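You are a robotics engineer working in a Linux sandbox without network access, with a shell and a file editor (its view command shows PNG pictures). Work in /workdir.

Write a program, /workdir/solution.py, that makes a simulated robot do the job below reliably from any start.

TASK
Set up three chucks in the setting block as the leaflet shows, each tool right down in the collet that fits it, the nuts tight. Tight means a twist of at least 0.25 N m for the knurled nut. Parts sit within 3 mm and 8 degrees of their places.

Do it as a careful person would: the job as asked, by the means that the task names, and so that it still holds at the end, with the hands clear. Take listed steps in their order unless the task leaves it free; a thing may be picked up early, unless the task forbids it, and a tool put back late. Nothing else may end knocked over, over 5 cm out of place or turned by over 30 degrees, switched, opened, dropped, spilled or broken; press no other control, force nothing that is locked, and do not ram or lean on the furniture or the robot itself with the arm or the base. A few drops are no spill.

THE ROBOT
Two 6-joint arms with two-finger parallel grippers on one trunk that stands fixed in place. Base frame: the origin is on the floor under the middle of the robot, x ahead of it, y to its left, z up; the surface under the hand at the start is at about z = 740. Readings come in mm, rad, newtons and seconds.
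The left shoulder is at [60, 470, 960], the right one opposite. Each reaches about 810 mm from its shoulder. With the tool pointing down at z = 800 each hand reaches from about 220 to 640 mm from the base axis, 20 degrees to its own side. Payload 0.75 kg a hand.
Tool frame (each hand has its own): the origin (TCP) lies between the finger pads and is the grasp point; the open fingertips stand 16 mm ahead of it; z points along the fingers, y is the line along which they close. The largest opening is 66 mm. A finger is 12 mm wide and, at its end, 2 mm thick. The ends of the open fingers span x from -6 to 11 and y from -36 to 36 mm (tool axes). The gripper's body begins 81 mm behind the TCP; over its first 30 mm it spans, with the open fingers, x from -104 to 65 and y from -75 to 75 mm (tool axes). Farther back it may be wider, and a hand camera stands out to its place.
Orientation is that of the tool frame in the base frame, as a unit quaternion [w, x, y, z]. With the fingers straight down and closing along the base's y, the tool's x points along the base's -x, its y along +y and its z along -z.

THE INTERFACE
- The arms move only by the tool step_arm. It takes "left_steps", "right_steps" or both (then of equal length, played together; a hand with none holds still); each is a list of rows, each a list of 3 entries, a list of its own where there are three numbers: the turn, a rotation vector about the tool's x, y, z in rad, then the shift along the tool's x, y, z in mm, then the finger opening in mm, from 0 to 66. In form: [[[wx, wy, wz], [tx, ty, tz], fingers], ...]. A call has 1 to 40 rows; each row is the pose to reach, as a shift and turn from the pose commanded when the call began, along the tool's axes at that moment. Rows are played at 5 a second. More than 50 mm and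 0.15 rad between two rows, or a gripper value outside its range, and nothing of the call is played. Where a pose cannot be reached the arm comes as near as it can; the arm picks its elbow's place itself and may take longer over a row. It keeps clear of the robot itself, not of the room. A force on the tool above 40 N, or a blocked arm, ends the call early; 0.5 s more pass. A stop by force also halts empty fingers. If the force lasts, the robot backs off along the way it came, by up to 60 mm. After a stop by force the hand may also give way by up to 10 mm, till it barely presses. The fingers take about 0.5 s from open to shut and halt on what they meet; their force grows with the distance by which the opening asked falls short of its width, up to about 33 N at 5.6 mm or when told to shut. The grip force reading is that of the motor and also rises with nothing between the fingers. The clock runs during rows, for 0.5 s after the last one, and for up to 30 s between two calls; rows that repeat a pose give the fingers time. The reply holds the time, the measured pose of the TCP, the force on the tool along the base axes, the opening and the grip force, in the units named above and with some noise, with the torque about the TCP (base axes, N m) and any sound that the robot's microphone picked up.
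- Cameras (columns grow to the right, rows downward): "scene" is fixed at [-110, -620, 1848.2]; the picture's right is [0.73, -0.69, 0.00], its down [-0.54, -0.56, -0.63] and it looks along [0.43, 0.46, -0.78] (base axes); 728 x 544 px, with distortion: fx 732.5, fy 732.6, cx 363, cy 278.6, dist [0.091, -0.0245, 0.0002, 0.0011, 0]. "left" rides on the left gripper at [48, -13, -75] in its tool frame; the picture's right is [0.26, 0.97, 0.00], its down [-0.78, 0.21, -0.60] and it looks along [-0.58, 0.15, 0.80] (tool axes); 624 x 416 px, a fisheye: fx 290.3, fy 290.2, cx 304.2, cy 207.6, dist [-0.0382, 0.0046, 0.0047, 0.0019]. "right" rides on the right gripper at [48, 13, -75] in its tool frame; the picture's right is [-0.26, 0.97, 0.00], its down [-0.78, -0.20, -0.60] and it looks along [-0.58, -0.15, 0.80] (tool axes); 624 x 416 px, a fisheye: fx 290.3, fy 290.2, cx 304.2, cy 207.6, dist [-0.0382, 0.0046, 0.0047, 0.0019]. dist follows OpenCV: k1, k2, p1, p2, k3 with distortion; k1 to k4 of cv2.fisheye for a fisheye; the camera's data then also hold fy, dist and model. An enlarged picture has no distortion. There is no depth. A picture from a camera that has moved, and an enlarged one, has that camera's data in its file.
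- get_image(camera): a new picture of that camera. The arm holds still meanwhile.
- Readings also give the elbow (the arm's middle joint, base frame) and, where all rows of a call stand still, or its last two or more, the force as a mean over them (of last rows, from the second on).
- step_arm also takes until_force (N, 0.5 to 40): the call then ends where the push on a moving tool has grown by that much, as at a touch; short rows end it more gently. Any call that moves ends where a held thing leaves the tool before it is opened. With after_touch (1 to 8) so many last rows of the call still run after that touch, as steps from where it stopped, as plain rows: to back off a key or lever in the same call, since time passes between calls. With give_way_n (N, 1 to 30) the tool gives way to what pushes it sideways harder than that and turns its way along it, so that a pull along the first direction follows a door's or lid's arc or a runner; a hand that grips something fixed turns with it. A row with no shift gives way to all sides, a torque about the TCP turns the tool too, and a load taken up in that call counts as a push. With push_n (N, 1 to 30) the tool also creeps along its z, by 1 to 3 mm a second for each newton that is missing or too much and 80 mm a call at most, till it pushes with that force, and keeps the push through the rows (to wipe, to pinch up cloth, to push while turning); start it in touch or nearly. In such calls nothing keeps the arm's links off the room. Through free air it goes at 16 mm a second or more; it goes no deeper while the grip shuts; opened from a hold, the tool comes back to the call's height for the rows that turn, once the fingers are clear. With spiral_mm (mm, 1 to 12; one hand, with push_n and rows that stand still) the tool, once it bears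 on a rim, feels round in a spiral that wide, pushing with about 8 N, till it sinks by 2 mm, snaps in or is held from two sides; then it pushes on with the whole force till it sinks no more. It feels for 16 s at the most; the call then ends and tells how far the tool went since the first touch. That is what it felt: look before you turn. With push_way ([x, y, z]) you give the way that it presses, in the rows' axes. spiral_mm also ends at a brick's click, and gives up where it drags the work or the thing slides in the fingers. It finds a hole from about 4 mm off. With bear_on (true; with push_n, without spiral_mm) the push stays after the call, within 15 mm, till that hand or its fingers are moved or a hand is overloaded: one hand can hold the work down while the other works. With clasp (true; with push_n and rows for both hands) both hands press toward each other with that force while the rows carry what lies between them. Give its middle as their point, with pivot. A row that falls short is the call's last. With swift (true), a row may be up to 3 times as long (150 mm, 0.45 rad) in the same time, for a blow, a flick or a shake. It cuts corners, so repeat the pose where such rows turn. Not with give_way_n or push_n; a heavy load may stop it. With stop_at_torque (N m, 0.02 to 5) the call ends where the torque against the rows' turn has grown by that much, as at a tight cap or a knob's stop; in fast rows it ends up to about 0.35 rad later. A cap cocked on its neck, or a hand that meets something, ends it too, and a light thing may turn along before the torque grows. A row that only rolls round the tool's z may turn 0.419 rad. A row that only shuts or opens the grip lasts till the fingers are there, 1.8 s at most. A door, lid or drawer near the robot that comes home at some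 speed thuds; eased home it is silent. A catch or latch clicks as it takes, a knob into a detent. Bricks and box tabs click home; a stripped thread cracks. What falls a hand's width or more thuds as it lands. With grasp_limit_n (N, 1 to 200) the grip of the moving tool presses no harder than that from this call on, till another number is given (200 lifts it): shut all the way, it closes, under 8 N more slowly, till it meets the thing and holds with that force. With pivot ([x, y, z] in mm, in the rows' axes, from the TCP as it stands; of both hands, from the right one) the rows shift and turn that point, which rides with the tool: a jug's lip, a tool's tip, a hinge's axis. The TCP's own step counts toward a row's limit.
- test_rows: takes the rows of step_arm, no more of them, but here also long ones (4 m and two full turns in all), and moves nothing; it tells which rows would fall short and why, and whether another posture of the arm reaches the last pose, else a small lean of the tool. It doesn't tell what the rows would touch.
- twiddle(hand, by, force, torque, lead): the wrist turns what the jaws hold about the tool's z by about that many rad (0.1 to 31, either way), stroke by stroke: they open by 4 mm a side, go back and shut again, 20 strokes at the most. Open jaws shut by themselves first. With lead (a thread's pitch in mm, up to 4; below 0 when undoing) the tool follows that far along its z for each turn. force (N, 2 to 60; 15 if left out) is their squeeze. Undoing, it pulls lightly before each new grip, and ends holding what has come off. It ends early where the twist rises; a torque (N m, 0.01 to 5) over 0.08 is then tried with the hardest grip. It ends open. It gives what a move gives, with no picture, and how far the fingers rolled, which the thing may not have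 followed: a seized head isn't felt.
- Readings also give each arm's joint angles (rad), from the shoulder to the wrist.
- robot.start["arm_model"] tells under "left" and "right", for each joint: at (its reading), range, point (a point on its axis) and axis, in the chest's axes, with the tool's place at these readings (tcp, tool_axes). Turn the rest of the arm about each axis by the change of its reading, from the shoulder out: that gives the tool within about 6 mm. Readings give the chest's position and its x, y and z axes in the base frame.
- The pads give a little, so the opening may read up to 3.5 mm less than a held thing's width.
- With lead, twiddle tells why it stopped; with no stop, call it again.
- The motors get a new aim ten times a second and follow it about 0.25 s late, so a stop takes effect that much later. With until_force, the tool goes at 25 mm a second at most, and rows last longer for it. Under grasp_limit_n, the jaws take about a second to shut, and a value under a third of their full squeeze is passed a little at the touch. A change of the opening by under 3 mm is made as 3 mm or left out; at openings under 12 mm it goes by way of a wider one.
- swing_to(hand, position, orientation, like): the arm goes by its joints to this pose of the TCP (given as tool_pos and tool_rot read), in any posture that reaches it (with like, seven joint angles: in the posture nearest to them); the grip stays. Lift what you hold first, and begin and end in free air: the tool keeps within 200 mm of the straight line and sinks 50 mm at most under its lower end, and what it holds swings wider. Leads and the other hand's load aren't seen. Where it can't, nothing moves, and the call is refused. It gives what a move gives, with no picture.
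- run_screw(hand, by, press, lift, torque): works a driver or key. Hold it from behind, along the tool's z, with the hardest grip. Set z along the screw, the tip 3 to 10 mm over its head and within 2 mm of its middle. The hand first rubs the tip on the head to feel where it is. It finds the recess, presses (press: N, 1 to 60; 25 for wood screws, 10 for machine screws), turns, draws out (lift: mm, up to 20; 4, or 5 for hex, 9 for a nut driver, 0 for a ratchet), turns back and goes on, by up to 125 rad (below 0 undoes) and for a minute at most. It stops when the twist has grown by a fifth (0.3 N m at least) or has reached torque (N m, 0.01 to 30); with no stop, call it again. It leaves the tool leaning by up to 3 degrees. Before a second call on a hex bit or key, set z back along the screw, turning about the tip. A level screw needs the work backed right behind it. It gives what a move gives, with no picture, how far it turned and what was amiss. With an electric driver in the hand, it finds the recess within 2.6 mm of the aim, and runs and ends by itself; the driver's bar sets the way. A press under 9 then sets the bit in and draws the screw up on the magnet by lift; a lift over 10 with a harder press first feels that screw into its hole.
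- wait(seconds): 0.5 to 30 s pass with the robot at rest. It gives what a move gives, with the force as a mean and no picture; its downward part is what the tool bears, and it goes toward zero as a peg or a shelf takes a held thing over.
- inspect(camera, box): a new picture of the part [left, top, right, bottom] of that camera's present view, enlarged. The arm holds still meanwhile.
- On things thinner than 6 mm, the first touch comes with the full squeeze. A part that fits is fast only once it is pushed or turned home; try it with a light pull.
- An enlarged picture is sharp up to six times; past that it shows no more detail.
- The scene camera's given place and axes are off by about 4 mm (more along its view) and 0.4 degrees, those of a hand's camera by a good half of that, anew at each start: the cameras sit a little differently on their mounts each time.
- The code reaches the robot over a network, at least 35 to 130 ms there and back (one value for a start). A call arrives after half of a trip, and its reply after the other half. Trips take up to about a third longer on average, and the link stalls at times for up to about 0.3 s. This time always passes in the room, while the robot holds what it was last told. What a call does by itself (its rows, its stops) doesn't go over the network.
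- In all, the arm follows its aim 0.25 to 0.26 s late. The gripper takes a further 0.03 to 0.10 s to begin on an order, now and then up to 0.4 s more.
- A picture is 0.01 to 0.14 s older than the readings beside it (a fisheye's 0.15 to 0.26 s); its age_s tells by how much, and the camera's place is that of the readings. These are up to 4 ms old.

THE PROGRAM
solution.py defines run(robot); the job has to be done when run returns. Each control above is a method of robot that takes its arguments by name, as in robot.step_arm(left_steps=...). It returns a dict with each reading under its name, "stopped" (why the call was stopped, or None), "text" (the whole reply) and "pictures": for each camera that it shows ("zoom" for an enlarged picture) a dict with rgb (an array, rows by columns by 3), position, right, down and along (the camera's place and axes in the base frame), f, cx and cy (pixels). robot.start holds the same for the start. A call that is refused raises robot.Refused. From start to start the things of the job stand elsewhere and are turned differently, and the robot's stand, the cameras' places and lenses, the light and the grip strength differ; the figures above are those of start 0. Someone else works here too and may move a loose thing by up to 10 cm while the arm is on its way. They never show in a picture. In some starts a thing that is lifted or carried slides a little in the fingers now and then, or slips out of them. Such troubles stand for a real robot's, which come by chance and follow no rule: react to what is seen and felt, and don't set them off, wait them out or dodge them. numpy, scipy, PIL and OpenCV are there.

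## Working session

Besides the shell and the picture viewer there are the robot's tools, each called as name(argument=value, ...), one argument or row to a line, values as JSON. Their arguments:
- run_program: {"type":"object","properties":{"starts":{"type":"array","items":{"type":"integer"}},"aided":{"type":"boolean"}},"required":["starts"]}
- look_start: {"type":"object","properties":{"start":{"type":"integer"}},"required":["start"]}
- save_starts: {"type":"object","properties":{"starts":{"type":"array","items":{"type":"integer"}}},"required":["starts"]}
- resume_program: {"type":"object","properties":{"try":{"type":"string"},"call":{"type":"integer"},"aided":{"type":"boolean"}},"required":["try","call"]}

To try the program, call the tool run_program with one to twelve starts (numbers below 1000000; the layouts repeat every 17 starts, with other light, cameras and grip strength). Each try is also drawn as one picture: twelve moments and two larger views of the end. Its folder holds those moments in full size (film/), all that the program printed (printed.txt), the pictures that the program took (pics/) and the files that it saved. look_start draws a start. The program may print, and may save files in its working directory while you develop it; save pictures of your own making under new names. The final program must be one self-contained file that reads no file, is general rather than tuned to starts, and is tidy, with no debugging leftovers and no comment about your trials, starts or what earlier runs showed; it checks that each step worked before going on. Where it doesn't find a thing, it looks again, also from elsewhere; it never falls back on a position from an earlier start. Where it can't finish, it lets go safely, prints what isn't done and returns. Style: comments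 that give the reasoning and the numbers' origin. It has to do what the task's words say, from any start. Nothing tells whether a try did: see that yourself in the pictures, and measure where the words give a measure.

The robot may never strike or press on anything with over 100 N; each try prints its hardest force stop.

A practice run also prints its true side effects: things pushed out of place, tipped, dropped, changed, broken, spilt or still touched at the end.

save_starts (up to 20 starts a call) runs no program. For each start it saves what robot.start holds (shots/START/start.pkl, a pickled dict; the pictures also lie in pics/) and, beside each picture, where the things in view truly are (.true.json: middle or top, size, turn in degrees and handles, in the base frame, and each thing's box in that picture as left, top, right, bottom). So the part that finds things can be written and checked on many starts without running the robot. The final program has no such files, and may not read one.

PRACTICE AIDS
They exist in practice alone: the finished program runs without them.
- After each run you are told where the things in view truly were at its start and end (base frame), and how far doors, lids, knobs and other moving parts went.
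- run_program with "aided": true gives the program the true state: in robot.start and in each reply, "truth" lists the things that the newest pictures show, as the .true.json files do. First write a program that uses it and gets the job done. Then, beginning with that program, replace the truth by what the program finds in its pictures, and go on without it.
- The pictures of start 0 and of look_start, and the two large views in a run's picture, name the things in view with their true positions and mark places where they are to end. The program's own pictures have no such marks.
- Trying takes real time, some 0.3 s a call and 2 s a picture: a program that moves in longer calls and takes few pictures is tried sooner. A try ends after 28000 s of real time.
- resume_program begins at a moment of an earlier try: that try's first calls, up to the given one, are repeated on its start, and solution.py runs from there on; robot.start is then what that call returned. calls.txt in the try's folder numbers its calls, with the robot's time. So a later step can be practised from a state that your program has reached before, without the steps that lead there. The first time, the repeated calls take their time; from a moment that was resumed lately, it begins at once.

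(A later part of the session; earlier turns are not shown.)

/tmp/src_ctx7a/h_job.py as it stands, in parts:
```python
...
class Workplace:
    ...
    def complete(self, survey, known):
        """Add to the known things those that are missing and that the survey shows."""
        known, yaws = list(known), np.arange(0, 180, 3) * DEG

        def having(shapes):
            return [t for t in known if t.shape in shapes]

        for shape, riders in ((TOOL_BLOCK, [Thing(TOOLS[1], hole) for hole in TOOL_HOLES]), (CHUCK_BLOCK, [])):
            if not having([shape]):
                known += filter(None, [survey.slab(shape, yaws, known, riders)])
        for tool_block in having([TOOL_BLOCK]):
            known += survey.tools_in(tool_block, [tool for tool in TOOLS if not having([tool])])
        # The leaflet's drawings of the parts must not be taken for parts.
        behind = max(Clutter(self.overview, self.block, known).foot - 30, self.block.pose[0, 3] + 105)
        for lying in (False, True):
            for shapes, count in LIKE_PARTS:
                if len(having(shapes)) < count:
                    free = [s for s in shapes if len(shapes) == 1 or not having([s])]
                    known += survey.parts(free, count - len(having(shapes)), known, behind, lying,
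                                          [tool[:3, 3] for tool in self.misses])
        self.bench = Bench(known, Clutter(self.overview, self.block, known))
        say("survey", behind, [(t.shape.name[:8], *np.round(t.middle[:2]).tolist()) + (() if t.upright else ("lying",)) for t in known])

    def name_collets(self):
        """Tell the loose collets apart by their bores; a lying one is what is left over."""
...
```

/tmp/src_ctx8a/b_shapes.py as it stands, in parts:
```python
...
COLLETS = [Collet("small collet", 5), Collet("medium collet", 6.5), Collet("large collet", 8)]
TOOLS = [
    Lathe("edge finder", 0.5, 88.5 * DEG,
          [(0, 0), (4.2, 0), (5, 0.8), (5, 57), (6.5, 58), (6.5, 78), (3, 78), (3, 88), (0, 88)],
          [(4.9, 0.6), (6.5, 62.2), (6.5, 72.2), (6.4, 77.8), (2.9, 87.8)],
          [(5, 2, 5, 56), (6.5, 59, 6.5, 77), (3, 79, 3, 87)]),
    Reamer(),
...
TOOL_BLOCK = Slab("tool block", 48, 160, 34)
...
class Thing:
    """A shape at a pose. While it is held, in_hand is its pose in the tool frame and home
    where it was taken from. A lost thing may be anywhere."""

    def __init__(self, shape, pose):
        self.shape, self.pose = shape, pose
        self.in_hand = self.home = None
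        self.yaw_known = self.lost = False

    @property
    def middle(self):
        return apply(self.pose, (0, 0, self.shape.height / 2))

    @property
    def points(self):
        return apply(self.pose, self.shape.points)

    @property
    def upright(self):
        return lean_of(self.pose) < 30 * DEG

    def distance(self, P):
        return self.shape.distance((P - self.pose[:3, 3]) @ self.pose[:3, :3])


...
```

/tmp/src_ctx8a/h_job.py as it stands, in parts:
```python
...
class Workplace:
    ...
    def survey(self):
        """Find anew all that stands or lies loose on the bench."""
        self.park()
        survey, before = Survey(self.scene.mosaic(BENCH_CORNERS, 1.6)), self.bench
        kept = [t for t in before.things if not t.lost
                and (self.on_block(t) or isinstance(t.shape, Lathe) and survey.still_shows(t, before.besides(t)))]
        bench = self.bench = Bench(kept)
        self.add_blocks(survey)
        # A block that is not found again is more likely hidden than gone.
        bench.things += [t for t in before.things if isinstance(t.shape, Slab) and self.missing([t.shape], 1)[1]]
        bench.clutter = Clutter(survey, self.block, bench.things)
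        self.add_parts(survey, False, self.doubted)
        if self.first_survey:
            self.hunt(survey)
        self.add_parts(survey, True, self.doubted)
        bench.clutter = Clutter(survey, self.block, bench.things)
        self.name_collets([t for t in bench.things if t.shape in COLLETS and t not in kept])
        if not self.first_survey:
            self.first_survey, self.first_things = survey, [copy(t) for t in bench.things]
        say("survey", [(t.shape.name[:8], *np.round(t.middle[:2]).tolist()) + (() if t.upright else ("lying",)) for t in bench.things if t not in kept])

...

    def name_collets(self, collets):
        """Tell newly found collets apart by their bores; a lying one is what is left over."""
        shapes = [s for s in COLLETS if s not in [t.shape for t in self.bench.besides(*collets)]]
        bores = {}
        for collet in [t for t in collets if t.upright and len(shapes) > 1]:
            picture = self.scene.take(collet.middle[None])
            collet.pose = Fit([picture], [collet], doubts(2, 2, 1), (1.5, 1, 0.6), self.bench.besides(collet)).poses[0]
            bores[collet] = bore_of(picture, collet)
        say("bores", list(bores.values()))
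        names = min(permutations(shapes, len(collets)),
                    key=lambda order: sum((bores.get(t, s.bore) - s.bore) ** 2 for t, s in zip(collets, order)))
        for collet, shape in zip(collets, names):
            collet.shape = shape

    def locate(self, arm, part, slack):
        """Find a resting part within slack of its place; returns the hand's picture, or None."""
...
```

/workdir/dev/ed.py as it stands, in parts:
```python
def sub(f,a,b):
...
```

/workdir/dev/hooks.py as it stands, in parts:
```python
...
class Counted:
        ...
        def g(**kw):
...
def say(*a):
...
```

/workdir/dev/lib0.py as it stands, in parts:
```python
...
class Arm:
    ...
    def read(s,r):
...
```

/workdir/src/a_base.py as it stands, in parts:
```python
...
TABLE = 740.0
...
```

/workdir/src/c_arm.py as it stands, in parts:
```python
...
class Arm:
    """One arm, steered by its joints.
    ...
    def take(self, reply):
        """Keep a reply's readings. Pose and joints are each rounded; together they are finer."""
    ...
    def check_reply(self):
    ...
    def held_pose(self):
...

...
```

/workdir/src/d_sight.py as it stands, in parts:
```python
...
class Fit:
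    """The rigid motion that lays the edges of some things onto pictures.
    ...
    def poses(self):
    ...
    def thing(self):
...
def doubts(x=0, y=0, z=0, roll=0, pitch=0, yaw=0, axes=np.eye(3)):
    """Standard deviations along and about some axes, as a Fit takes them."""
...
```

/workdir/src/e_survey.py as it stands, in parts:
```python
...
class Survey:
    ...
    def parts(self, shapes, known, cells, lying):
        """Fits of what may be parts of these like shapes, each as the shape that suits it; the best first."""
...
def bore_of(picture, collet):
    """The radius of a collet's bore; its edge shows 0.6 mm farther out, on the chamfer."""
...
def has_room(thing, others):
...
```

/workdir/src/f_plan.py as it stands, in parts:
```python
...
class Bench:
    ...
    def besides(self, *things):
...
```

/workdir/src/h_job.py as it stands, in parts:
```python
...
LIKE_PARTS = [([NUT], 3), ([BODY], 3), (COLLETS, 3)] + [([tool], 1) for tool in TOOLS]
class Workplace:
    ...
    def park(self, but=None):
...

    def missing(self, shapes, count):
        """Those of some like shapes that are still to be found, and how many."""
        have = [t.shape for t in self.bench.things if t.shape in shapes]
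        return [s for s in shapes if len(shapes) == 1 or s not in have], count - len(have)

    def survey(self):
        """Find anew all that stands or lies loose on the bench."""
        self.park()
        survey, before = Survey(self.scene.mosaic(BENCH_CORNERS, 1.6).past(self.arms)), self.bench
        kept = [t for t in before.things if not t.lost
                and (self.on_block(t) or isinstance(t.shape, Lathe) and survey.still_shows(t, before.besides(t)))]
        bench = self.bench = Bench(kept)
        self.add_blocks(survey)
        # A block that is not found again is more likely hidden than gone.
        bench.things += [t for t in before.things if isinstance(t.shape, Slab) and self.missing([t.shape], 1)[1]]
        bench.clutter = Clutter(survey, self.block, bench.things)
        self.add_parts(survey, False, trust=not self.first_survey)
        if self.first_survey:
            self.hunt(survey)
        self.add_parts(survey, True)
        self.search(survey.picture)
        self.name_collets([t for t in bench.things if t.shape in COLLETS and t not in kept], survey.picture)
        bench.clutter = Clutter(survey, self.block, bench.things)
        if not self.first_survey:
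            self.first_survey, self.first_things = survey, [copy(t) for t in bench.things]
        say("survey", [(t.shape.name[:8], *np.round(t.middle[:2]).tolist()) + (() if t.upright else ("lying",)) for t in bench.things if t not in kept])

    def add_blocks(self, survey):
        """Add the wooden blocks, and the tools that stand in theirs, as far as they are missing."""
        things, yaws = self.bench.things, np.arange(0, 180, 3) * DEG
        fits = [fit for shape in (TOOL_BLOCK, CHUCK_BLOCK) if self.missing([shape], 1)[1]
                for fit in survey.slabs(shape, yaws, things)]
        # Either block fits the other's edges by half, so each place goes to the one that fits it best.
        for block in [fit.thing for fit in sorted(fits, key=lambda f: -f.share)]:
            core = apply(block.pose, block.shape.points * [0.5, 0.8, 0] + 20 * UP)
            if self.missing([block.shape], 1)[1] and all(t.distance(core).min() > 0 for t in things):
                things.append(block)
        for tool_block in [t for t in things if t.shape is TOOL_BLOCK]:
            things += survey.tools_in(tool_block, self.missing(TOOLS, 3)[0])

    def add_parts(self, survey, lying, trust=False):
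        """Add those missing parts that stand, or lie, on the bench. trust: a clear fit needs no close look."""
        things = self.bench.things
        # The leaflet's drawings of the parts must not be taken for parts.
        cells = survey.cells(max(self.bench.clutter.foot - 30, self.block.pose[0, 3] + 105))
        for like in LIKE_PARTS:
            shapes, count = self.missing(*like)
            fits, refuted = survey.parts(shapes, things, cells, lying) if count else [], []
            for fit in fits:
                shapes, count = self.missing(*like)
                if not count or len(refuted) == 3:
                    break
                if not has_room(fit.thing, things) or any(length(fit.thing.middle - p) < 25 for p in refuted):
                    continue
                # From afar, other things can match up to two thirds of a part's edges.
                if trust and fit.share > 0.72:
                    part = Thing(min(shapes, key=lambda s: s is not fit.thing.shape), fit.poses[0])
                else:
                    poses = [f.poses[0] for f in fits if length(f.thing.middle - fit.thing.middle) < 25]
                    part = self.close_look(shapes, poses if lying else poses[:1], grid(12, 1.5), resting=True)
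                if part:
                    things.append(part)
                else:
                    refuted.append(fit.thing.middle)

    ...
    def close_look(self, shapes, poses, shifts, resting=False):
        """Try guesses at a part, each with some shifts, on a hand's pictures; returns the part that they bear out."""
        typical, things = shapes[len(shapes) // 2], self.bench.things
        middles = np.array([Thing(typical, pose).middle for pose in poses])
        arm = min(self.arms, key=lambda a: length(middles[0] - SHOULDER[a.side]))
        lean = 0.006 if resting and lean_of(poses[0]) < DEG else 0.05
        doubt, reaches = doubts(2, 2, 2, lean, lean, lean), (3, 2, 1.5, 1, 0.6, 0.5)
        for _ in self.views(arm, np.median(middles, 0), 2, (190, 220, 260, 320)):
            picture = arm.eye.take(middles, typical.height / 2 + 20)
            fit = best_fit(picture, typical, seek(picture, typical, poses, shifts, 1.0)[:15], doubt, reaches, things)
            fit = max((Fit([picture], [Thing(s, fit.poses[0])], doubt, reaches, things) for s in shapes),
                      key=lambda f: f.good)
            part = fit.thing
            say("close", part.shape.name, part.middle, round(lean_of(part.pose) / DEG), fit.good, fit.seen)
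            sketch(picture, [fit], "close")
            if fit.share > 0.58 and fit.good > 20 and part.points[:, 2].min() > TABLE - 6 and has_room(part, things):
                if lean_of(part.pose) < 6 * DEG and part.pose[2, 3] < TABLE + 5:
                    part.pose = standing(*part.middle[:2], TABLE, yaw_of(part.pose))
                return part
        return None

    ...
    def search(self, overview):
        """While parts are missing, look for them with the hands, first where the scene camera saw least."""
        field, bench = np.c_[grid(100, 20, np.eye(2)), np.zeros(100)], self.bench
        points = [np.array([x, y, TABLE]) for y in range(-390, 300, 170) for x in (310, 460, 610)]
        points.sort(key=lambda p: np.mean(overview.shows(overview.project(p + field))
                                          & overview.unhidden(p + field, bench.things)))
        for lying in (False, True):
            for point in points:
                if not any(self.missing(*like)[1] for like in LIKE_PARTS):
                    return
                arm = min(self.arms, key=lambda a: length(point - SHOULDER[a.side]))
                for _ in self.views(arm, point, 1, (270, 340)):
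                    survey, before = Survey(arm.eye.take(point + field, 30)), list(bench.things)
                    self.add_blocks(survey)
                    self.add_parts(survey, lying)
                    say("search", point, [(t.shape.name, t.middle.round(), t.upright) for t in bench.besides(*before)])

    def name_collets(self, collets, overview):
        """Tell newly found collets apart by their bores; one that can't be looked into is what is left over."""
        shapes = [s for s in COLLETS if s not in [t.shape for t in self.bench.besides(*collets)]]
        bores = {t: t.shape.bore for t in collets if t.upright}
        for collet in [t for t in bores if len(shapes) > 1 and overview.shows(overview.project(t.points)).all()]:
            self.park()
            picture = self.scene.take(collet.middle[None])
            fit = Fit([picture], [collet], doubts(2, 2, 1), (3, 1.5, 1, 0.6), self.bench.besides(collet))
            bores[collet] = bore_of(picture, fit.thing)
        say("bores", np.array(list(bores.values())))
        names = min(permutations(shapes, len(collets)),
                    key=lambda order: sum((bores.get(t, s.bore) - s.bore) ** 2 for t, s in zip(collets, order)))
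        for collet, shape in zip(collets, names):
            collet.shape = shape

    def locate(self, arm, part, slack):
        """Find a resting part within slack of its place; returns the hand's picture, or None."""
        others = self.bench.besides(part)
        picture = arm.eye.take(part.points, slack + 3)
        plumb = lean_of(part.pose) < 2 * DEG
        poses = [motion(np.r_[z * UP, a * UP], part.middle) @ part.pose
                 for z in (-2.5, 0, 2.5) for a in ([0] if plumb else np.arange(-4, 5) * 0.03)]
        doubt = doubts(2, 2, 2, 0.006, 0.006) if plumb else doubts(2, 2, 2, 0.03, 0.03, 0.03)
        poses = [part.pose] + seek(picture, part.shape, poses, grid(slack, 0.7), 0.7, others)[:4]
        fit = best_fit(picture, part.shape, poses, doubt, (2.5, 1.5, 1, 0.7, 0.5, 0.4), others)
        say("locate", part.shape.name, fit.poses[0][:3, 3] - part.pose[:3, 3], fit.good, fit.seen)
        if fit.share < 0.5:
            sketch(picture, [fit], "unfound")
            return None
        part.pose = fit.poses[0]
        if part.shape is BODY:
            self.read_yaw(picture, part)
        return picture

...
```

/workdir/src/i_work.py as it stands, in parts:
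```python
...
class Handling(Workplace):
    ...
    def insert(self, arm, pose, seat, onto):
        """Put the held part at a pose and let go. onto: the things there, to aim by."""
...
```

```bash
cd /workdir; for s in 7 23 0; do echo == $s; grep -v "lower\|reach\|\] true\|bores \[\]\|search.*\[\]$" runs/036_start$s/out.txt | sed 's/array//g; s/np.float64//g; s/np.True_/U/g; s/np.False_/L/g' | cut -c1-130 | grep -v "search"; done
```

```text
== 7
[62 158] close chuck body [630.87 170.2  772.69] 0 94 127
[64 161] close medium collet [692.57 343.85 759.87] 0 30 95
[67 166] close large collet [698.32 354.01 761.22] 0 32 94
[72 199] close chuck body [484.79 211.61 772.13] 0 84 102
[75 209] close large collet [364.61 -12.77 759.53] 0 65 94
[78 217] close small collet [318.47 199.79 760.44] 0 51 88
[81 224] close medium collet [316.55 200.26 760.57] 0 70 93
[83 231] close small collet [327.66 127.18 760.37] 0 51 88
[85 234] close small collet [326.9  128.29 760.35] 0 66 91
[107 293] close knurled nut [ 318.72 -183.9   752.57] 0 40 45
[107 293] bores [8.  6.5 5. ]
[107 293] survey [('tool blo', 530.0, -262.0), ('edge fin', 531.0, -263.0), ('reamer', 480.0, -241.0), ('test bar', 581.0, -285.0)
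[113 323] close knurled nut [ 371.36 -114.76  752.76] 0 44 45
[116 333] close chuck body [485.13 211.59 772.09] 0 77 101
[119 342] close chuck body [446.59 -27.79 772.27] 0 84 113
[121 344] close large collet [364.6  -12.41 759.01] 0 64 93
[124 353] close small collet [318.48 199.72 760.63] 0 50 89
[127 360] close medium collet [316.72 200.1  760.51] 0 69 94
[129 366] close small collet [327.6  127.07 759.85] 0 54 89
[133 375] close chuck body [630.82 170.3  772.47] 0 91 127
[152 416] close knurled nut [ 319.34 -183.73  753.05] 0 43 44
[155 419] close knurled nut [ 394.12 -239.9   752.57] 0 42 44
[155 419] got setting block setting block [0. 0. 0.]
[155 419] got tool block tool block [0.5 7.1 0. ]
[155 419] got edge finder edge finder [-1.9  9.9  0. ]
[155 419] got reamer reamer [1.4 5.1 0. ]
[155 419] got test bar test bar [-4.1 10.3  0. ]
[155 419] got knurled nut knurled nut [-0.5  1.8  0. ]
[155 419] got chuck body chuck body [ 0.3 -0.   0. ]
[155 419] got chuck body chuck body [0.8 2.7 0. ]
[155 419] got large collet large collet [-0.   0.4  0. ]
[155 419] got medium collet medium collet [ 0.2 -0.2  0. ]
[155 419] got small collet small collet [ 0.7 -1.2  0. ]
[155 419] got chuck block chuck block [ 0.3 -0.5  0. ]
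[155 419] got chuck body chuck body [-0.1  0.1  0. ]
[155 419] got knurled nut knurled nut [0.6 0.2 0. ]
[155 419] got knurled nut knurled nut [-2.2  0.9  0. ]
[156 423] real 335.8277494907379
== 23
[52 141] close large collet [488.04  63.27 760.04] 0 74 95
[54 160] close chuck body [632.88  72.54 759.57] 75 94 122
[58 167] bores [6.4 4.9 7.9]
[58 167] survey [('tool blo', 534.0, -220.0), ('chuck bl', 550.0, 165.0), ('edge fin', 534.0, -219.0), ('reamer', 480.0, -217.0), 
[62 182] close knurled nut [ 362.2  -301.52  753.36] 0 42 44
[65 188] close test bar [ 592.14 -219.78  782.6 ] 0 23 40
[67 192] close test bar [ 591.18 -221.65  782.49] 0 31 54
[71 203] close chuck body [ 621.71 -102.84  771.17] 0 102 131
[77 230] close knurled nut [385.21 -81.77 753.27] 0 40 44
[79 232] close chuck body [378.82 -90.08 771.22] 0 50 102
[81 237] close chuck body [ 378.71 -101.48  773.6 ] 0 23 120
[92 290] close large collet [487.85  63.18 760.39] 0 74 95
[101 320] close knurled nut [ 362.85 -207.03  753.78] 0 41 44
[107 334] close chuck body [393.64 222.91 772.62] 0 78 105
[110 343] close medium collet [317.84 -13.67 760.62] 0 52 91
[112 347] close medium collet [318.68 -14.77 761.74] 0 78 92
[129 406] close chuck body [633.33  72.18 759.7 ] 75 97 123
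[152 491] close small collet [ 694.82 -112.8   754.73] 80 28 93
[154 495] close small collet [ 694.04 -121.81  755.28] 81 15 68
[165 525] close small collet [388.52 266.96 754.3 ] 81 20 67
[168 532] close small collet [395.32 268.63 754.39] 83 36 68
[170 537] got setting block setting block [0. 0. 0.]
[170 537] got knurled nut knurled nut [-0.6  3.3  0. ]
[170 537] got chuck body chuck body [-1.  -0.6  0. ]
[170 537] got chuck block chuck block [-2.3  1.2  0. ]
[170 537] got knurled nut knurled nut [0.2 3.1 0. ]
[170 537] got large collet large collet [-0.2 -0.1  0. ]
[170 537] got tool block tool block [-0.7  3.2  0. ]
[170 537] got edge finder edge finder [-1.1  2.9  0. ]
[170 537] got reamer reamer [-0.8  2.1  0. ]
[170 537] got test bar test bar [-2.8  2.1  0. ]
[170 537] got knurled nut knurled nut [-0.   3.6  0. ]
[170 537] got chuck body chuck body [1.4 3.5 0. ]
[170 537] got medium collet small collet [1.6 4.  0. ]
[170 537] got chuck body chuck body [ 0.4 -0.4  0.1]
[171 544] real 465.32835483551025
== 0
[55 133] close large collet [261.89  11.72 759.41] 0 66 93
[60 146] close knurled nut [ 271.3  -335.1   753.37] 0 44 45
[64 150] bores [4.9  6.15 7.9 ]
[64 150] survey [('tool blo', 497.0, -331.0), ('chuck bl', 478.0, 100.0), ('edge fin', 497.0, -331.0), ('reamer', 443.0, -322.0), 
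[68 161] close knurled nut [ 271.21 -335.52  752.91] 0 44 45
[71 164] close knurled nut [ 334.6  -235.23  753.  ] 0 43 45
[74 170] close edge finder [ 498.35 -330.1   784.61] 0 46 78
[76 172] close test bar [ 552.72 -338.81  782.71] 0 17 32
[78 175] close test bar [ 559.2  -335.5   781.78] 0 22 53
[84 196] close chuck body [484.13  56.55 771.97] 0 94 116
[89 218] close knurled nut [ 331.23 -124.71  752.04] 0 41 44
[92 222] close chuck body [ 403.48 -112.76  772.03] 0 79 101
[94 224] close chuck body [ 322.81 -244.75  773.22] 0 37 102
[96 228] close chuck body [ 330.01 -246.82  773.11] 0 22 100
[106 251] close chuck body [365.17 -27.1  771.19] 0 91 113
[115 273] close medium collet [252.56 115.45 759.39] 0 76 91
[117 275] close large collet [330.82 113.63 760.67] 0 62 94
[119 277] close small collet [261.23  12.2  760.36] 0 50 88
[121 280] close small collet [261.89  12.41 759.77] 0 70 92
[121 280] got setting block setting block [0. 0. 0.]
[121 280] got knurled nut knurled nut [-0.1 -0.4  0. ]
[121 280] got knurled nut knurled nut [-0.7 -0.2  0. ]
[121 280] got edge finder edge finder [ 1.8  1.  -6. ]
[121 280] got chuck body chuck body [0.6 1.  0. ]
[121 280] got tool block tool block [-1.4 -1.3  0. ]
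[121 280] got reamer reamer [-1.3 -1.4  0. ]
[121 280] got knurled nut knurled nut [-0.7 -0.   0. ]
[121 280] got chuck body chuck body [0.4 0.6 0. ]
[121 280] got test bar test bar [ 1.  -1.5  0. ]
[121 280] got chuck block chuck block [-1.8 -2.9  0. ]
[121 280] got chuck body chuck body [-0.4  0.1  0. ]
[121 280] got medium collet small collet [-0.4 -0.6  0. ]
[121 280] got large collet medium collet [ 1.6 -1.2  0. ]
[121 280] got small collet large collet [0.  0.7 0. ]
[122 286] real 250.26370072364807
```

```bash
cd /workdir; cat > /tmp/e10.py <<'EOF'
import sys,re;sys.path.insert(0,'dev')
from ed import sub
def between(f,a,b,new):
    s=open(f).read();i=s.index(a);j=s.index(b,i);open(f,'w').write(s[:i]+new+s[j:])
between('src/h_job.py','    def missing(self','    def survey(self','''    def missing(self, shapes, count=1):
        """How many of count things of some like shapes are still to be found."""
        return count - sum(thing.shape in shapes for thing in self.bench.things)

''')
sub('src/h_job.py','and self.missing([t.shape], 1)[1]]','and self.missing([t.shape])]')
sub('src/h_job.py','if self.missing([shape], 1)[1]\n','if self.missing([shape])\n')
sub('src/h_job.py','if self.missing([block.shape], 1)[1] and','if self.missing([block.shape]) and')
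sub('src/h_job.py','self.missing(TOOLS, 3)[0])','[tool for tool in TOOLS if self.missing([tool])])')
between('src/h_job.py','''        for like in LIKE_PARTS:
            shapes, count = self.missing(*like)
            fits''','                if not has_room(fit.thing','''        for shapes, count in LIKE_PARTS:
            # A tool that seems to stand on the bench stands in its block, if that is not found yet.
            if not self.missing(shapes, count) or shapes[0] in TOOLS and not lying and self.missing([TOOL_BLOCK]):
                continue
            fits, refuted = survey.parts(shapes, things, cells, lying), []
            for fit in fits:
                if not self.missing(shapes, count) or len(refuted) == 3:
                    break
''')
sub('src/h_job.py','part = Thing(min(shapes, key=lambda s: s is not fit.thing.shape), fit.poses[0])','part = fit.thing')
sub('src/h_job.py','''        for like in LIKE_PARTS:
            for _ in range(self.missing(*like)[1]):
                shapes = self.missing(*like)[0]
''','''        for shapes, count in LIKE_PARTS:
            for _ in range(self.missing(shapes, count)):
''')
sub('src/h_job.py','self.missing(*like)[1] for like','self.missing(*like) for like')
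sub('src/h_job.py','''fit.share > 0.58 and fit.good > 20 and part.points[:, 2].min() > TABLE - 6 and has_room(part, things):
''','''fit.share > 0.6 and fit.good > 20 and part.points[:, 2].min() > TABLE - 6 and has_room(part, things):
                if part.shape in COLLETS and part.upright:
                    part.bore = bore_of(picture, part)
''')
between('src/h_job.py','    def name_collets(self','    def locate(self','''    def name_collets(self, collets):
        """Tell newly found collets apart by their bores; one that can't be looked into is what is left over."""
        shapes = [s for s in COLLETS if s not in [t.shape for t in self.bench.besides(*collets)]]
        for collet in [t for t in collets if t.upright and not t.bore]:
            self.park()
            picture = self.scene.take(collet.middle[None])
            fit = Fit([picture], [collet], doubts(2, 2, 1), (1.5, 1, 0.6), self.bench.besides(collet))
            collet.bore = bore_of(picture, fit.thing)
        say("bores", np.array([t.bore or 0 for t in collets]))
        names = min(permutations(shapes, len(collets)),
                    key=lambda order: sum(((t.bore or s.bore) - s.bore) ** 2 for t, s in zip(collets, order)))
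        for collet, shape in zip(collets, names):
            collet.shape = shape

''')
sub('src/h_job.py','and t not in kept], survey.picture)','and t not in kept])')
sub('src/b_shapes.py','''    where it was taken from. A lost thing may be anywhere."""''','''    where it was taken from. A lost thing may be anywhere. bore: a collet's, as measured."""''')
sub('src/b_shapes.py','self.in_hand = self.home = None','self.in_hand = self.home = self.bore = None')
EOF
python3 /tmp/e10.py
cat > dev/x31.py <<'EOF'
# drop test: lets go of some parts at random moments of their carriage
_rng=[None];_plan={};_play3=Arm.play
def _drop(s,aims,opening=None,**o):
    if _rng[0] is None:
        _rng[0]=g=np.random.default_rng(int(s.robot.start['pictures']['scene']['position'][0]*10)%9973)
        for kind in ('body','collet','tool','nut'):_plan[kind]=[int(g.integers(1,9))]
    p=s.held
    if p and len(aims)>=4 and s.opening==0:
        kind='tool' if p.shape in TOOLS else p.shape.name.split()[-1];c=_plan[kind];c[0]-=1
        if c[0]==0:
            k=int(_rng[0].integers(2,len(aims)));_play3(s,aims[:k],opening,**o);say('DROP',p.shape.name,s.held_pose[:3,3])
            s.held=None;_play3(s,[aims[k]],s.gap+6);_play3(s,[aims[k]],0);s.held=p;s.check_reply()
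    return _play3(s,aims,opening,**o)
Arm.play=_drop
EOF
python3 dev/build.py dev/x31.py; grep -n "missing(" src/*.py | cut -c1-150
```

```text
src/h_job.py:83:    def missing(self, shapes, count=1):
src/h_job.py:96:        bench.things += [t for t in before.things if isinstance(t.shape, Slab) and self.missing([t.shape])]
src/h_job.py:112:        fits = [fit for shape in (TOOL_BLOCK, CHUCK_BLOCK) if self.missing([shape])
src/h_job.py:117:            if self.missing([block.shape]) and all(t.distance(core).min() > 0 for t in things):
src/h_job.py:120:            things += survey.tools_in(tool_block, [tool for tool in TOOLS if self.missing([tool])])
src/h_job.py:129:            if not self.missing(shapes, count) or shapes[0] in TOOLS and not lying and self.missing([TOOL_BLOCK]):
src/h_job.py:133:                if not self.missing(shapes, count) or len(refuted) == 3:
src/h_job.py:151:            for _ in range(self.missing(shapes, count)):
src/h_job.py:210:                if not any(self.missing(*like) for like in LIKE_PARTS):
```

run_program(
  starts=[43,44,45,46],
)

```text
start 43: the program ran to its end; ended at 1544 s after 919 calls; force stops 0; side effects: none; picture: runs/037_start43/film.png
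truly, at the start (base frame, mm): chuck body middle [619.0, -102.0, 773.0], turned -42.0 degrees; small collet middle [315.0, -22.0, 760.0], turned 74.0 degrees; edge finder middle [559.0, -365.0, 790.0], turned -67.0 degrees; chuck body middle [416.0, -204.0, 773.0], turned -122.0 degrees; medium collet middle [347.0, 64.0, 760.0], turned -51.0 degrees; reamer middle [508.0, -386.0, 794.0], turned -67.0 degrees; chuck body middle [452.0, 102.0, 773.0], turned 172.0 degrees; large collet middle [414.0, -114.0, 760.0], turned -110.0 degrees; test bar middle [609.0, -344.0, 788.0], turned -67.0 degrees; knurled nut middle [336.0, -142.0, 752.0], turned 132.0 degrees; knurled nut middle [399.0, -348.0, 752.0], turned 108.0 degrees; knurled nut middle [324.0, -398.0, 752.0], turned -87.0 degrees; locking pin middle [400.0, 216.0, 764.0], turned -90.0 degrees; pin rest middle [400.0, 205.0, 752.0], turned -90.0 degrees; chuck block middle [503.0, 55.0, 755.0], turned -96.0 degrees; letter t type middle [367.0, 331.0, 767.0], turned -90.0 degrees
truly, at the end (base frame, mm): chuck body middle [540.0, -160.0, 783.0], turned -89.0 degrees; small collet middle [540.0, -86.0, 810.0], turned 85.0 degrees; edge finder middle [540.0, -86.0, 834.0], turned 24.0 degrees; chuck body middle [540.0, -235.0, 783.0], turned -92.0 degrees; medium collet middle [540.0, -160.0, 810.0], turned -54.0 degrees; reamer middle [540.0, -160.0, 838.0], turned -120.0 degrees; chuck body middle [540.0, -85.0, 783.0], turned 87.0 degrees; large collet middle [540.0, -234.0, 810.0], turned 78.0 degrees; test bar middle [541.0, -234.0, 832.0], turned -173.0 degrees; knurled nut middle [540.0, -85.0, 819.0], turned 116.0 degrees; knurled nut middle [540.0, -160.0, 819.0], turned 148.0 degrees; knurled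 nut middle [540.0, -235.0, 819.0], turned -3.0 degrees
T1: the chuck body slipped out of the fingers
T3: the chuck body does not go in
T1: the small collet slipped out of the fingers
T2: the reamer slipped out of the fingers
T2: the knurled nut slipped out of the fingers
T2: the knurled nut is not home
T2: the knurled nut slipped out of the fingers
T2: the knurled nut slipped out of the fingers
T3: the knurled nut slipped out of the fingers
All three chucks are set up and tight.

start 44: the program ran to its end; ended at 1476 s after 807 calls; force stops 0; side effects: none; picture: runs/037_start44/film.png
truly, at the start (base frame, mm): chuck body middle [307.0, -179.0, 773.0], turned 116.0 degrees; small collet middle [325.0, -111.0, 760.0], turned 130.0 degrees; edge finder middle [532.0, -352.0, 790.0], turned -80.0 degrees; chuck body middle [446.0, -31.0, 773.0], turned 175.0 degrees; medium collet middle [427.0, 100.0, 760.0], turned -159.0 degrees; reamer middle [478.0, -362.0, 794.0], turned -80.0 degrees; chuck body middle [588.0, 139.0, 773.0], turned 113.0 degrees; large collet middle [441.0, -85.0, 760.0], turned -172.0 degrees; test bar middle [586.0, -343.0, 788.0], turned -80.0 degrees; knurled nut middle [436.0, -156.0, 752.0], turned -116.0 degrees; knurled nut middle [441.0, -256.0, 752.0], turned -25.0 degrees; knurled nut middle [341.0, -284.0, 752.0], turned -91.0 degrees; tool block middle [532.0, -352.0, 757.0], turned -80.0 degrees; locking pin middle [400.0, 216.0, 764.0], turned -90.0 degrees; pin rest middle [400.0, 205.0, 752.0], turned -90.0 degrees; chuck block middle [525.0, 32.0, 755.0], turned -90.0 degrees
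truly, at the end (base frame, mm): chuck body middle [540.0, -235.0, 783.0], turned -92.0 degrees; small collet middle [540.0, -85.0, 810.0], turned 90.0 degrees; edge finder middle [540.0, -84.0, 834.0], turned 20.0 degrees; chuck body middle [540.0, -160.0, 783.0], turned 87.0 degrees; medium collet middle [540.0, -160.0, 810.0], turned -149.0 degrees; reamer middle [540.0, -160.0, 838.0], turned -113.0 degrees; chuck body middle [540.0, -85.0, 783.0], turned -94.0 degrees; large collet middle [540.0, -235.0, 810.0], turned 25.0 degrees; test bar middle [539.0, -235.0, 832.0], turned -79.0 degrees; knurled nut middle [540.0, -85.0, 819.0], turned -133.0 degrees; knurled nut middle [540.0, -160.0, 819.0], turned -112.0 degrees; knurled nut middle [540.0, -235.0, 819.0], turned 95.0 degrees
T1: the chuck body slipped out of the fingers
T1: the small collet slipped out of the fingers
T1: the edge finder slipped out of the fingers
T2: the knurled nut slipped out of the fingers
All three chucks are set up and tight.

start 45: the program ran to its end; ended at 2491 s after 1539 calls; force stops 10, the hardest at 49 N; side effects: chuck nut on the floor; picture: runs/037_start45/film.png
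truly, at the start (base frame, mm): chuck body middle [479.0, -259.0, 773.0], turned 53.0 degrees; small collet middle [295.0, -70.0, 760.0], turned -122.0 degrees; edge finder middle [540.0, -355.0, 790.0], turned -104.0 degrees; chuck body middle [555.0, -29.0, 773.0], turned 114.0 degrees; medium collet middle [324.0, 9.0, 760.0], turned 91.0 degrees; reamer middle [487.0, -342.0, 794.0], turned -104.0 degrees; chuck body middle [504.0, 116.0, 773.0], turned -99.0 degrees; large collet middle [362.0, -64.0, 760.0], turned 158.0 degrees; test bar middle [594.0, -368.0, 788.0], turned -104.0 degrees; knurled nut middle [468.0, -135.0, 752.0], turned -114.0 degrees; knurled nut middle [321.0, -180.0, 752.0], turned 67.0 degrees; knurled nut middle [394.0, -259.0, 752.0], turned -78.0 degrees; tool block middle [540.0, -355.0, 757.0], turned -104.0 degrees; locator screw middle [458.0, -525.0, 767.0], turned -90.0 degrees; locking pin middle [400.0, 216.0, 764.0], turned -90.0 degrees; screw block middle [458.0, -525.0, 754.0], turned -90.0 degrees
truly, at the end (base frame, mm): chuck body middle [540.0, -235.0, 783.0], turned 90.0 degrees; small collet middle [540.0, -85.0, 810.0], turned -100.0 degrees; edge finder middle [448.0, -154.0, 746.0], turned 82.0 degrees; chuck body middle [540.0, -160.0, 783.0], turned 87.0 degrees; medium collet middle [539.0, -160.0, 810.0], turned 89.0 degrees; reamer middle [539.0, -160.0, 838.0], turned 84.0 degrees; chuck body middle [540.0, -85.0, 783.0], turned -90.0 degrees; large collet middle [540.0, -234.0, 810.0], turned 157.0 degrees; test bar middle [541.0, -234.0, 832.0], turned -175.0 degrees; knurled nut middle [241.0, 231.0, 12.0], turned -153.0 degrees; knurled nut middle [303.0, -284.0, 752.0], turned 18.0 degrees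; knurled nut middle [392.0, -259.0, 752.0], turned -78.0 degrees
ped out of the fingers
T1: the knurled nut is not seen in the fingers
T1: the knurled nut is not where it was
T1: the knurled nut does not go in
the right arm stopped in row 2 (right hand): the force on the tool passed its limit at 40 N (the readings are from after the stop); the commanded pose is now the measured one
the knurled nut does not go in
the knurled nut does not go in
the knurled nut does not go in
T1: the knurled nut is not where it was
the right arm stopped in row 2 (right hand): the force on the tool passed its limit at 41 N (the readings are from after the stop); the commanded pose is now the measured one
the right arm stopped in row 2 (right hand): the force on the tool passed its limit at 46 N (the readings are from after the stop); the commanded pose is now the measured one
the right arm stopped in row 2 (right hand): the force on the tool passed its limit at 44 N (the readings are from after the stop); the commanded pose is now the measured one
the right arm stopped in row 2 (right hand): the force on the tool passed its limit at 44 N (the readings are from after the stop); the commanded pose is now the measured one
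T1: the knurled nut is not seen in the fingers
T1: the right arm stopped in row 7 (right hand): the force on the tool passed its limit at 45 N (the readings are from after the stop); the commanded pose is now the measured one
T1: the knurled nut is not seen in the fingers
the right arm stopped in row 2 (right hand): the force on the tool passed its limit at 47 N (the readings are from after the stop); the commanded pose is now the measured one
the right arm stopped in row 2 (right hand): the force on the tool passed its limit at 40 N (the readings are from after the stop); the commanded pose is now the measured one
the knurled nut does not go in
the knurled nut does not go in
T1: the knurled nut is not where it was
the knurled nut does not go in
the knurled nut does not go in
the right arm stopped in row 2 (right hand): the force on the tool passed its limit at 40 N (the readings are from after the stop); the commanded pose is now the measured one
the knurled nut does not go in
T1: the right arm stopped in row 6 (right hand): the force on the tool passed its limit at 49 N (the readings are from after the stop); the commanded pose is now the measured one
the knurled nut does not go in
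Giving up: the knurled nut could not be fitted
Not done - T1: knurled nut, tightening; T2: knurled nut, tightening; T3: knurled nut, tightening

start 46: the program ran to its end; ended at 791 s after 412 calls; force stops 0; side effects: none; picture: runs/037_start46/film.png
truly, at the start (base frame, mm): chuck body middle [587.0, 28.0, 773.0], turned 111.0 degrees; small collet middle [419.0, 4.0, 760.0], turned -167.0 degrees; edge finder middle [533.0, -259.0, 790.0], turned -89.0 degrees; chuck body middle [340.0, 45.0, 773.0], turned 98.0 degrees; medium collet middle [423.0, 145.0, 760.0], turned -85.0 degrees; reamer middle [478.0, -261.0, 794.0], turned -89.0 degrees; chuck body middle [514.0, 211.0, 773.0], turned -89.0 degrees; large collet middle [312.0, -179.0, 760.0], turned 22.0 degrees; test bar middle [588.0, -258.0, 788.0], turned -89.0 degrees; knurled nut middle [387.0, -96.0, 752.0], turned 153.0 degrees; knurled nut middle [338.0, -263.0, 752.0], turned -115.0 degrees; knurled nut middle [381.0, -362.0, 752.0], turned -11.0 degrees; locking pin middle [400.0, 266.0, 764.0], turned -90.0 degrees; tool block middle [533.0, -259.0, 757.0], turned -89.0 degrees; pin rest middle [400.0, 255.0, 752.0], turned -90.0 degrees; letter t type middle [367.0, 381.0, 767.0], turned -90.0 degrees
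truly, at the end (base frame, mm): chuck body middle [540.0, -185.0, 783.0], turned -88.0 degrees; small collet middle [539.0, -35.0, 810.0], turned 148.0 degrees; edge finder middle [539.0, -35.0, 834.0], turned -121.0 degrees; chuck body middle [540.0, -110.0, 783.0], turned 89.0 degrees; medium collet middle [539.0, -111.0, 810.0], turned -81.0 degrees; reamer middle [488.0, -254.0, 822.0], turned -89.0 degrees; chuck body middle [540.0, -35.0, 783.0], turned -91.0 degrees; large collet middle [540.0, -185.0, 810.0], turned 44.0 degrees; test bar middle [587.0, -258.0, 788.0], turned -88.0 degrees; knurled nut middle [387.0, -96.0, 752.0], turned 153.0 degrees; knurled nut middle [338.0, -263.0, 752.0], turned -115.0 degrees; knurled nut middle [381.0, -362.0, 752.0], turned -11.0 degrees; tool block middle [532.0, -259.0, 757.0], turned -88.0 degrees; leaflet middle [799.0, -82.0, 873.0], turned -81.0 degrees; chuck block middle [551.0, 73.0, 755.0], turned -89.0 degrees; locator screw middle [458.0, -475.0, 767.0], turned -90.0 degrees
T2: the chuck body slipped out of the fingers
T2: the medium collet slipped out of the fingers
T3: the large collet slipped out of the fingers
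T3: the fingers did not close on the large collet
T2: the reamer slipped out of the fingers
```

```bash
cd /workdir; tail -32 runs/037_start46/out.txt | cut -c1-220; echo; grep -n "DROP\|PRINT\|close\|survey\|patch\|GONE\|grasp\|relay\|search" runs/037_start45/out.txt | sed 's/array//g; s/np.float64//g' | cut -c1-170 | awk -F: '$1>330' | head -70
```

```text
         ~~~~^^^^^^^
  File "solution.py", line 2250, in run
    job.work()
    ~~~~~~~~^^
  File "solution.py", line 2237, in work
    self.fit_next(k)
    ~~~~~~~~~~~~~^^^
  File "solution.py", line 2114, in fit_next
    part = self.find(shape)
  File "solution.py", line 1564, in find
    self.survey()
    ~~~~~~~~~~~^^
  File "solution.py", line 1610, in survey
    self.search(survey.picture)
    ~~~~~~~~~~~^^^^^^^^^^^^^^^^
  File "solution.py", line 1723, in search
    self.add_blocks(survey)
    ~~~~~~~~~~~~~~~^^^^^^^^
  File "solution.py", line 1628, in add_blocks
    things += survey.tools_in(tool_block, [tool for tool in TOOLS if self.missing([tool])])
              ~~~~~~~~~~~~~~~^^^^^^^^^^^^^^^^^^^^^^^^^^^^^^^^^^^^^^^^^^^^^^^^^^^^^^^^^^^^^^
  File "solution.py", line 1147, in tools_in
    poses = seek(self.picture, shape, [tool_block.pose @ hole], grid(5, 1), 0.7, around)
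  File "solution.py", line 938, in seek
    grain, found = Grain(picture, blur), []
                   ~~~~~^^^^^^^^^^^^^^^
  File "solution.py", line 912, in __init__
    self.lie = cv2.GaussianBlur(lie, (0, 0), max(blur, 0.5))
               ~~~~~~~~~~~~~~~~^^^^^^^^^^^^^^^^^^^^^^^^^^^^^
cv2.error: std::bad_alloc

[412 791] real 1096.2809491157532

349:[431 603] grasp test bar [ 602.32 -365.45  788.  ] right cost 0.2 tilt 25
381:[468 645] grasp knurled nut [ 476.15 -133.85  752.  ] right cost 0.5 tilt 30
391:[484 667] DROP knurled nut [548.78 -86.12 848.98]
393:[488 672] PRINT T1: the knurled nut is not seen in the fingers
413:[514 704] grasp knurled nut [ 477.63 -134.07  752.02] right cost 0.8 tilt 25
415:[516 707] PRINT T1: the knurled nut is not where it was
416:[522 715] patch [ 463. -123.  765.] 0.6453472
417:[522 715] patch [ 489. -271.  765.] 0.51330537
418:[524 735] close knurled nut [ 494.58 -332.47  744.16] 63 11 16
419:[526 740] close knurled nut [ 495.73 -214.95  815.7 ] 17 20 47
420:[526 740] patch [559. -23. 765.] 0.42932102
421:[529 746] close knurled nut [551.81   1.47 806.34] 35 15 46
422:[532 752] close knurled nut [542.83 -11.07 793.  ] 143 16 46
423:[532 752] patch [ 561. -469.  765.] 0.307617
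424:[535 760] close knurled nut [ 551.8  -364.12  793.81] 44 9 46
425:[537 764] close knurled nut [ 554.85 -355.14  801.45] 35 16 48
426:[540 772] close knurled nut [ 323.18 -148.99  764.85] 91 9 39
427:[542 776] close knurled nut [ 339.67 -163.13  764.28] 89 4 32
428:[545 784] search [310. 290. 740.] []
429:[547 787] search [460. 290. 740.] []
430:[549 789] search [610. 290. 740.] []
431:[552 801] search [610. -50. 740.] []
432:[555 812] search [460. 120. 740.] []
433:[558 824] search [ 610. -390.  740.] []
434:[560 827] search [460. -50. 740.] []
435:[562 830] search [ 610. -220.  740.] []
436:[565 843] search [610. 120. 740.] []
437:[568 854] search [ 460. -220.  740.] []
438:[571 861] search [310. 120. 740.] []
439:[574 869] search [ 460. -390.  740.] []
440:[576 872] search [ 310. -220.  740.] []
441:[578 875] search [ 310. -390.  740.] []
442:[580 879] search [310. -50. 740.] []
443:[583 886] search [310. 290. 740.] []
444:[585 891] search [460. 290. 740.] []
445:[587 895] search [610. 290. 740.] []
446:[590 908] search [610. -50. 740.] []
447:[593 921] search [460. 120. 740.] []
448:[596 934] search [ 610. -390.  740.] []
449:[598 939] search [460. -50. 740.] []
450:[600 945] search [ 610. -220.  740.] []
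451:[603 958] search [610. 120. 740.] []
452:[606 970] search [ 460. -220.  740.] []
453:[609 979] search [310. 120. 740.] []
454:[612 990] search [ 460. -390.  740.] []
455:[614 993] search [ 310. -220.  740.] []
456:[616 997] search [ 310. -390.  740.] []
457:[618 1002] search [310. -50. 740.] []
459:[618 1002] survey [('chuck bl', 533.0, 33.0), ('tool blo', 549.0, -352.0)]
460:[618 1002] grasp knurled nut [ 329.55 -179.53  752.  ] right cost 0.5 tilt 30
559:[712 1108] PRINT T1: the knurled nut does not go in
563:[718 1120] PRINT the right arm stopped in row 2 (right hand): the force on the tool passed its limit at 40 N (the readings are from after the stop); the commanded pos
602:[755 1161] PRINT the knurled nut does not go in
641:[792 1202] PRINT the knurled nut does not go in
680:[829 1242] PRINT the knurled nut does not go in
681:[830 1242] grasp knurled nut [ 319.55 -185.81  780.68] right cost 0.1 tilt 30
683:[835 1254] PRINT T1: the knurled nut is not where it was
689:[842 1268] PRINT the right arm stopped in row 2 (right hand): the force on the tool passed its limit at 41 N (the readings are from after the stop); the commanded pos
693:[848 1278] PRINT the right arm stopped in row 2 (right hand): the force on the tool passed its limit at 46 N (the readings are from after the stop); the commanded pos
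696:[849 1279] PRINT the right arm stopped in row 2 (right hand): the force on the tool passed its limit at 44 N (the readings are from after the stop); the commanded pos
700:[851 1281] PRINT the right arm stopped in row 2 (right hand): the force on the tool passed its limit at 44 N (the readings are from after the stop); the commanded pos
701:[861 1305] close knurled nut [ 315.62 -218.53  752.9 ] 0 41 43
702:[861 1305] patch [ 463. -123.  765.] 0.64012593
703:[861 1305] patch [ 489. -271.  765.] 0.5146752
704:[864 1311] close knurled nut [ 497.33 -321.03  745.83] 126 10 19
705:[868 1319] close knurled nut [ 489.56 -290.52  772.58] 80 22 40
706:[868 1319] patch [561. -21. 765.] 0.41717437
707:[871 1326] close knurled nut [552.16   3.55 804.93] 45 15 48
708:[875 1335] close knurled nut [561.27  20.2  817.99] 135 15 41
709:[875 1335] patch [ 561. -469.  765.] 0.30687484
```

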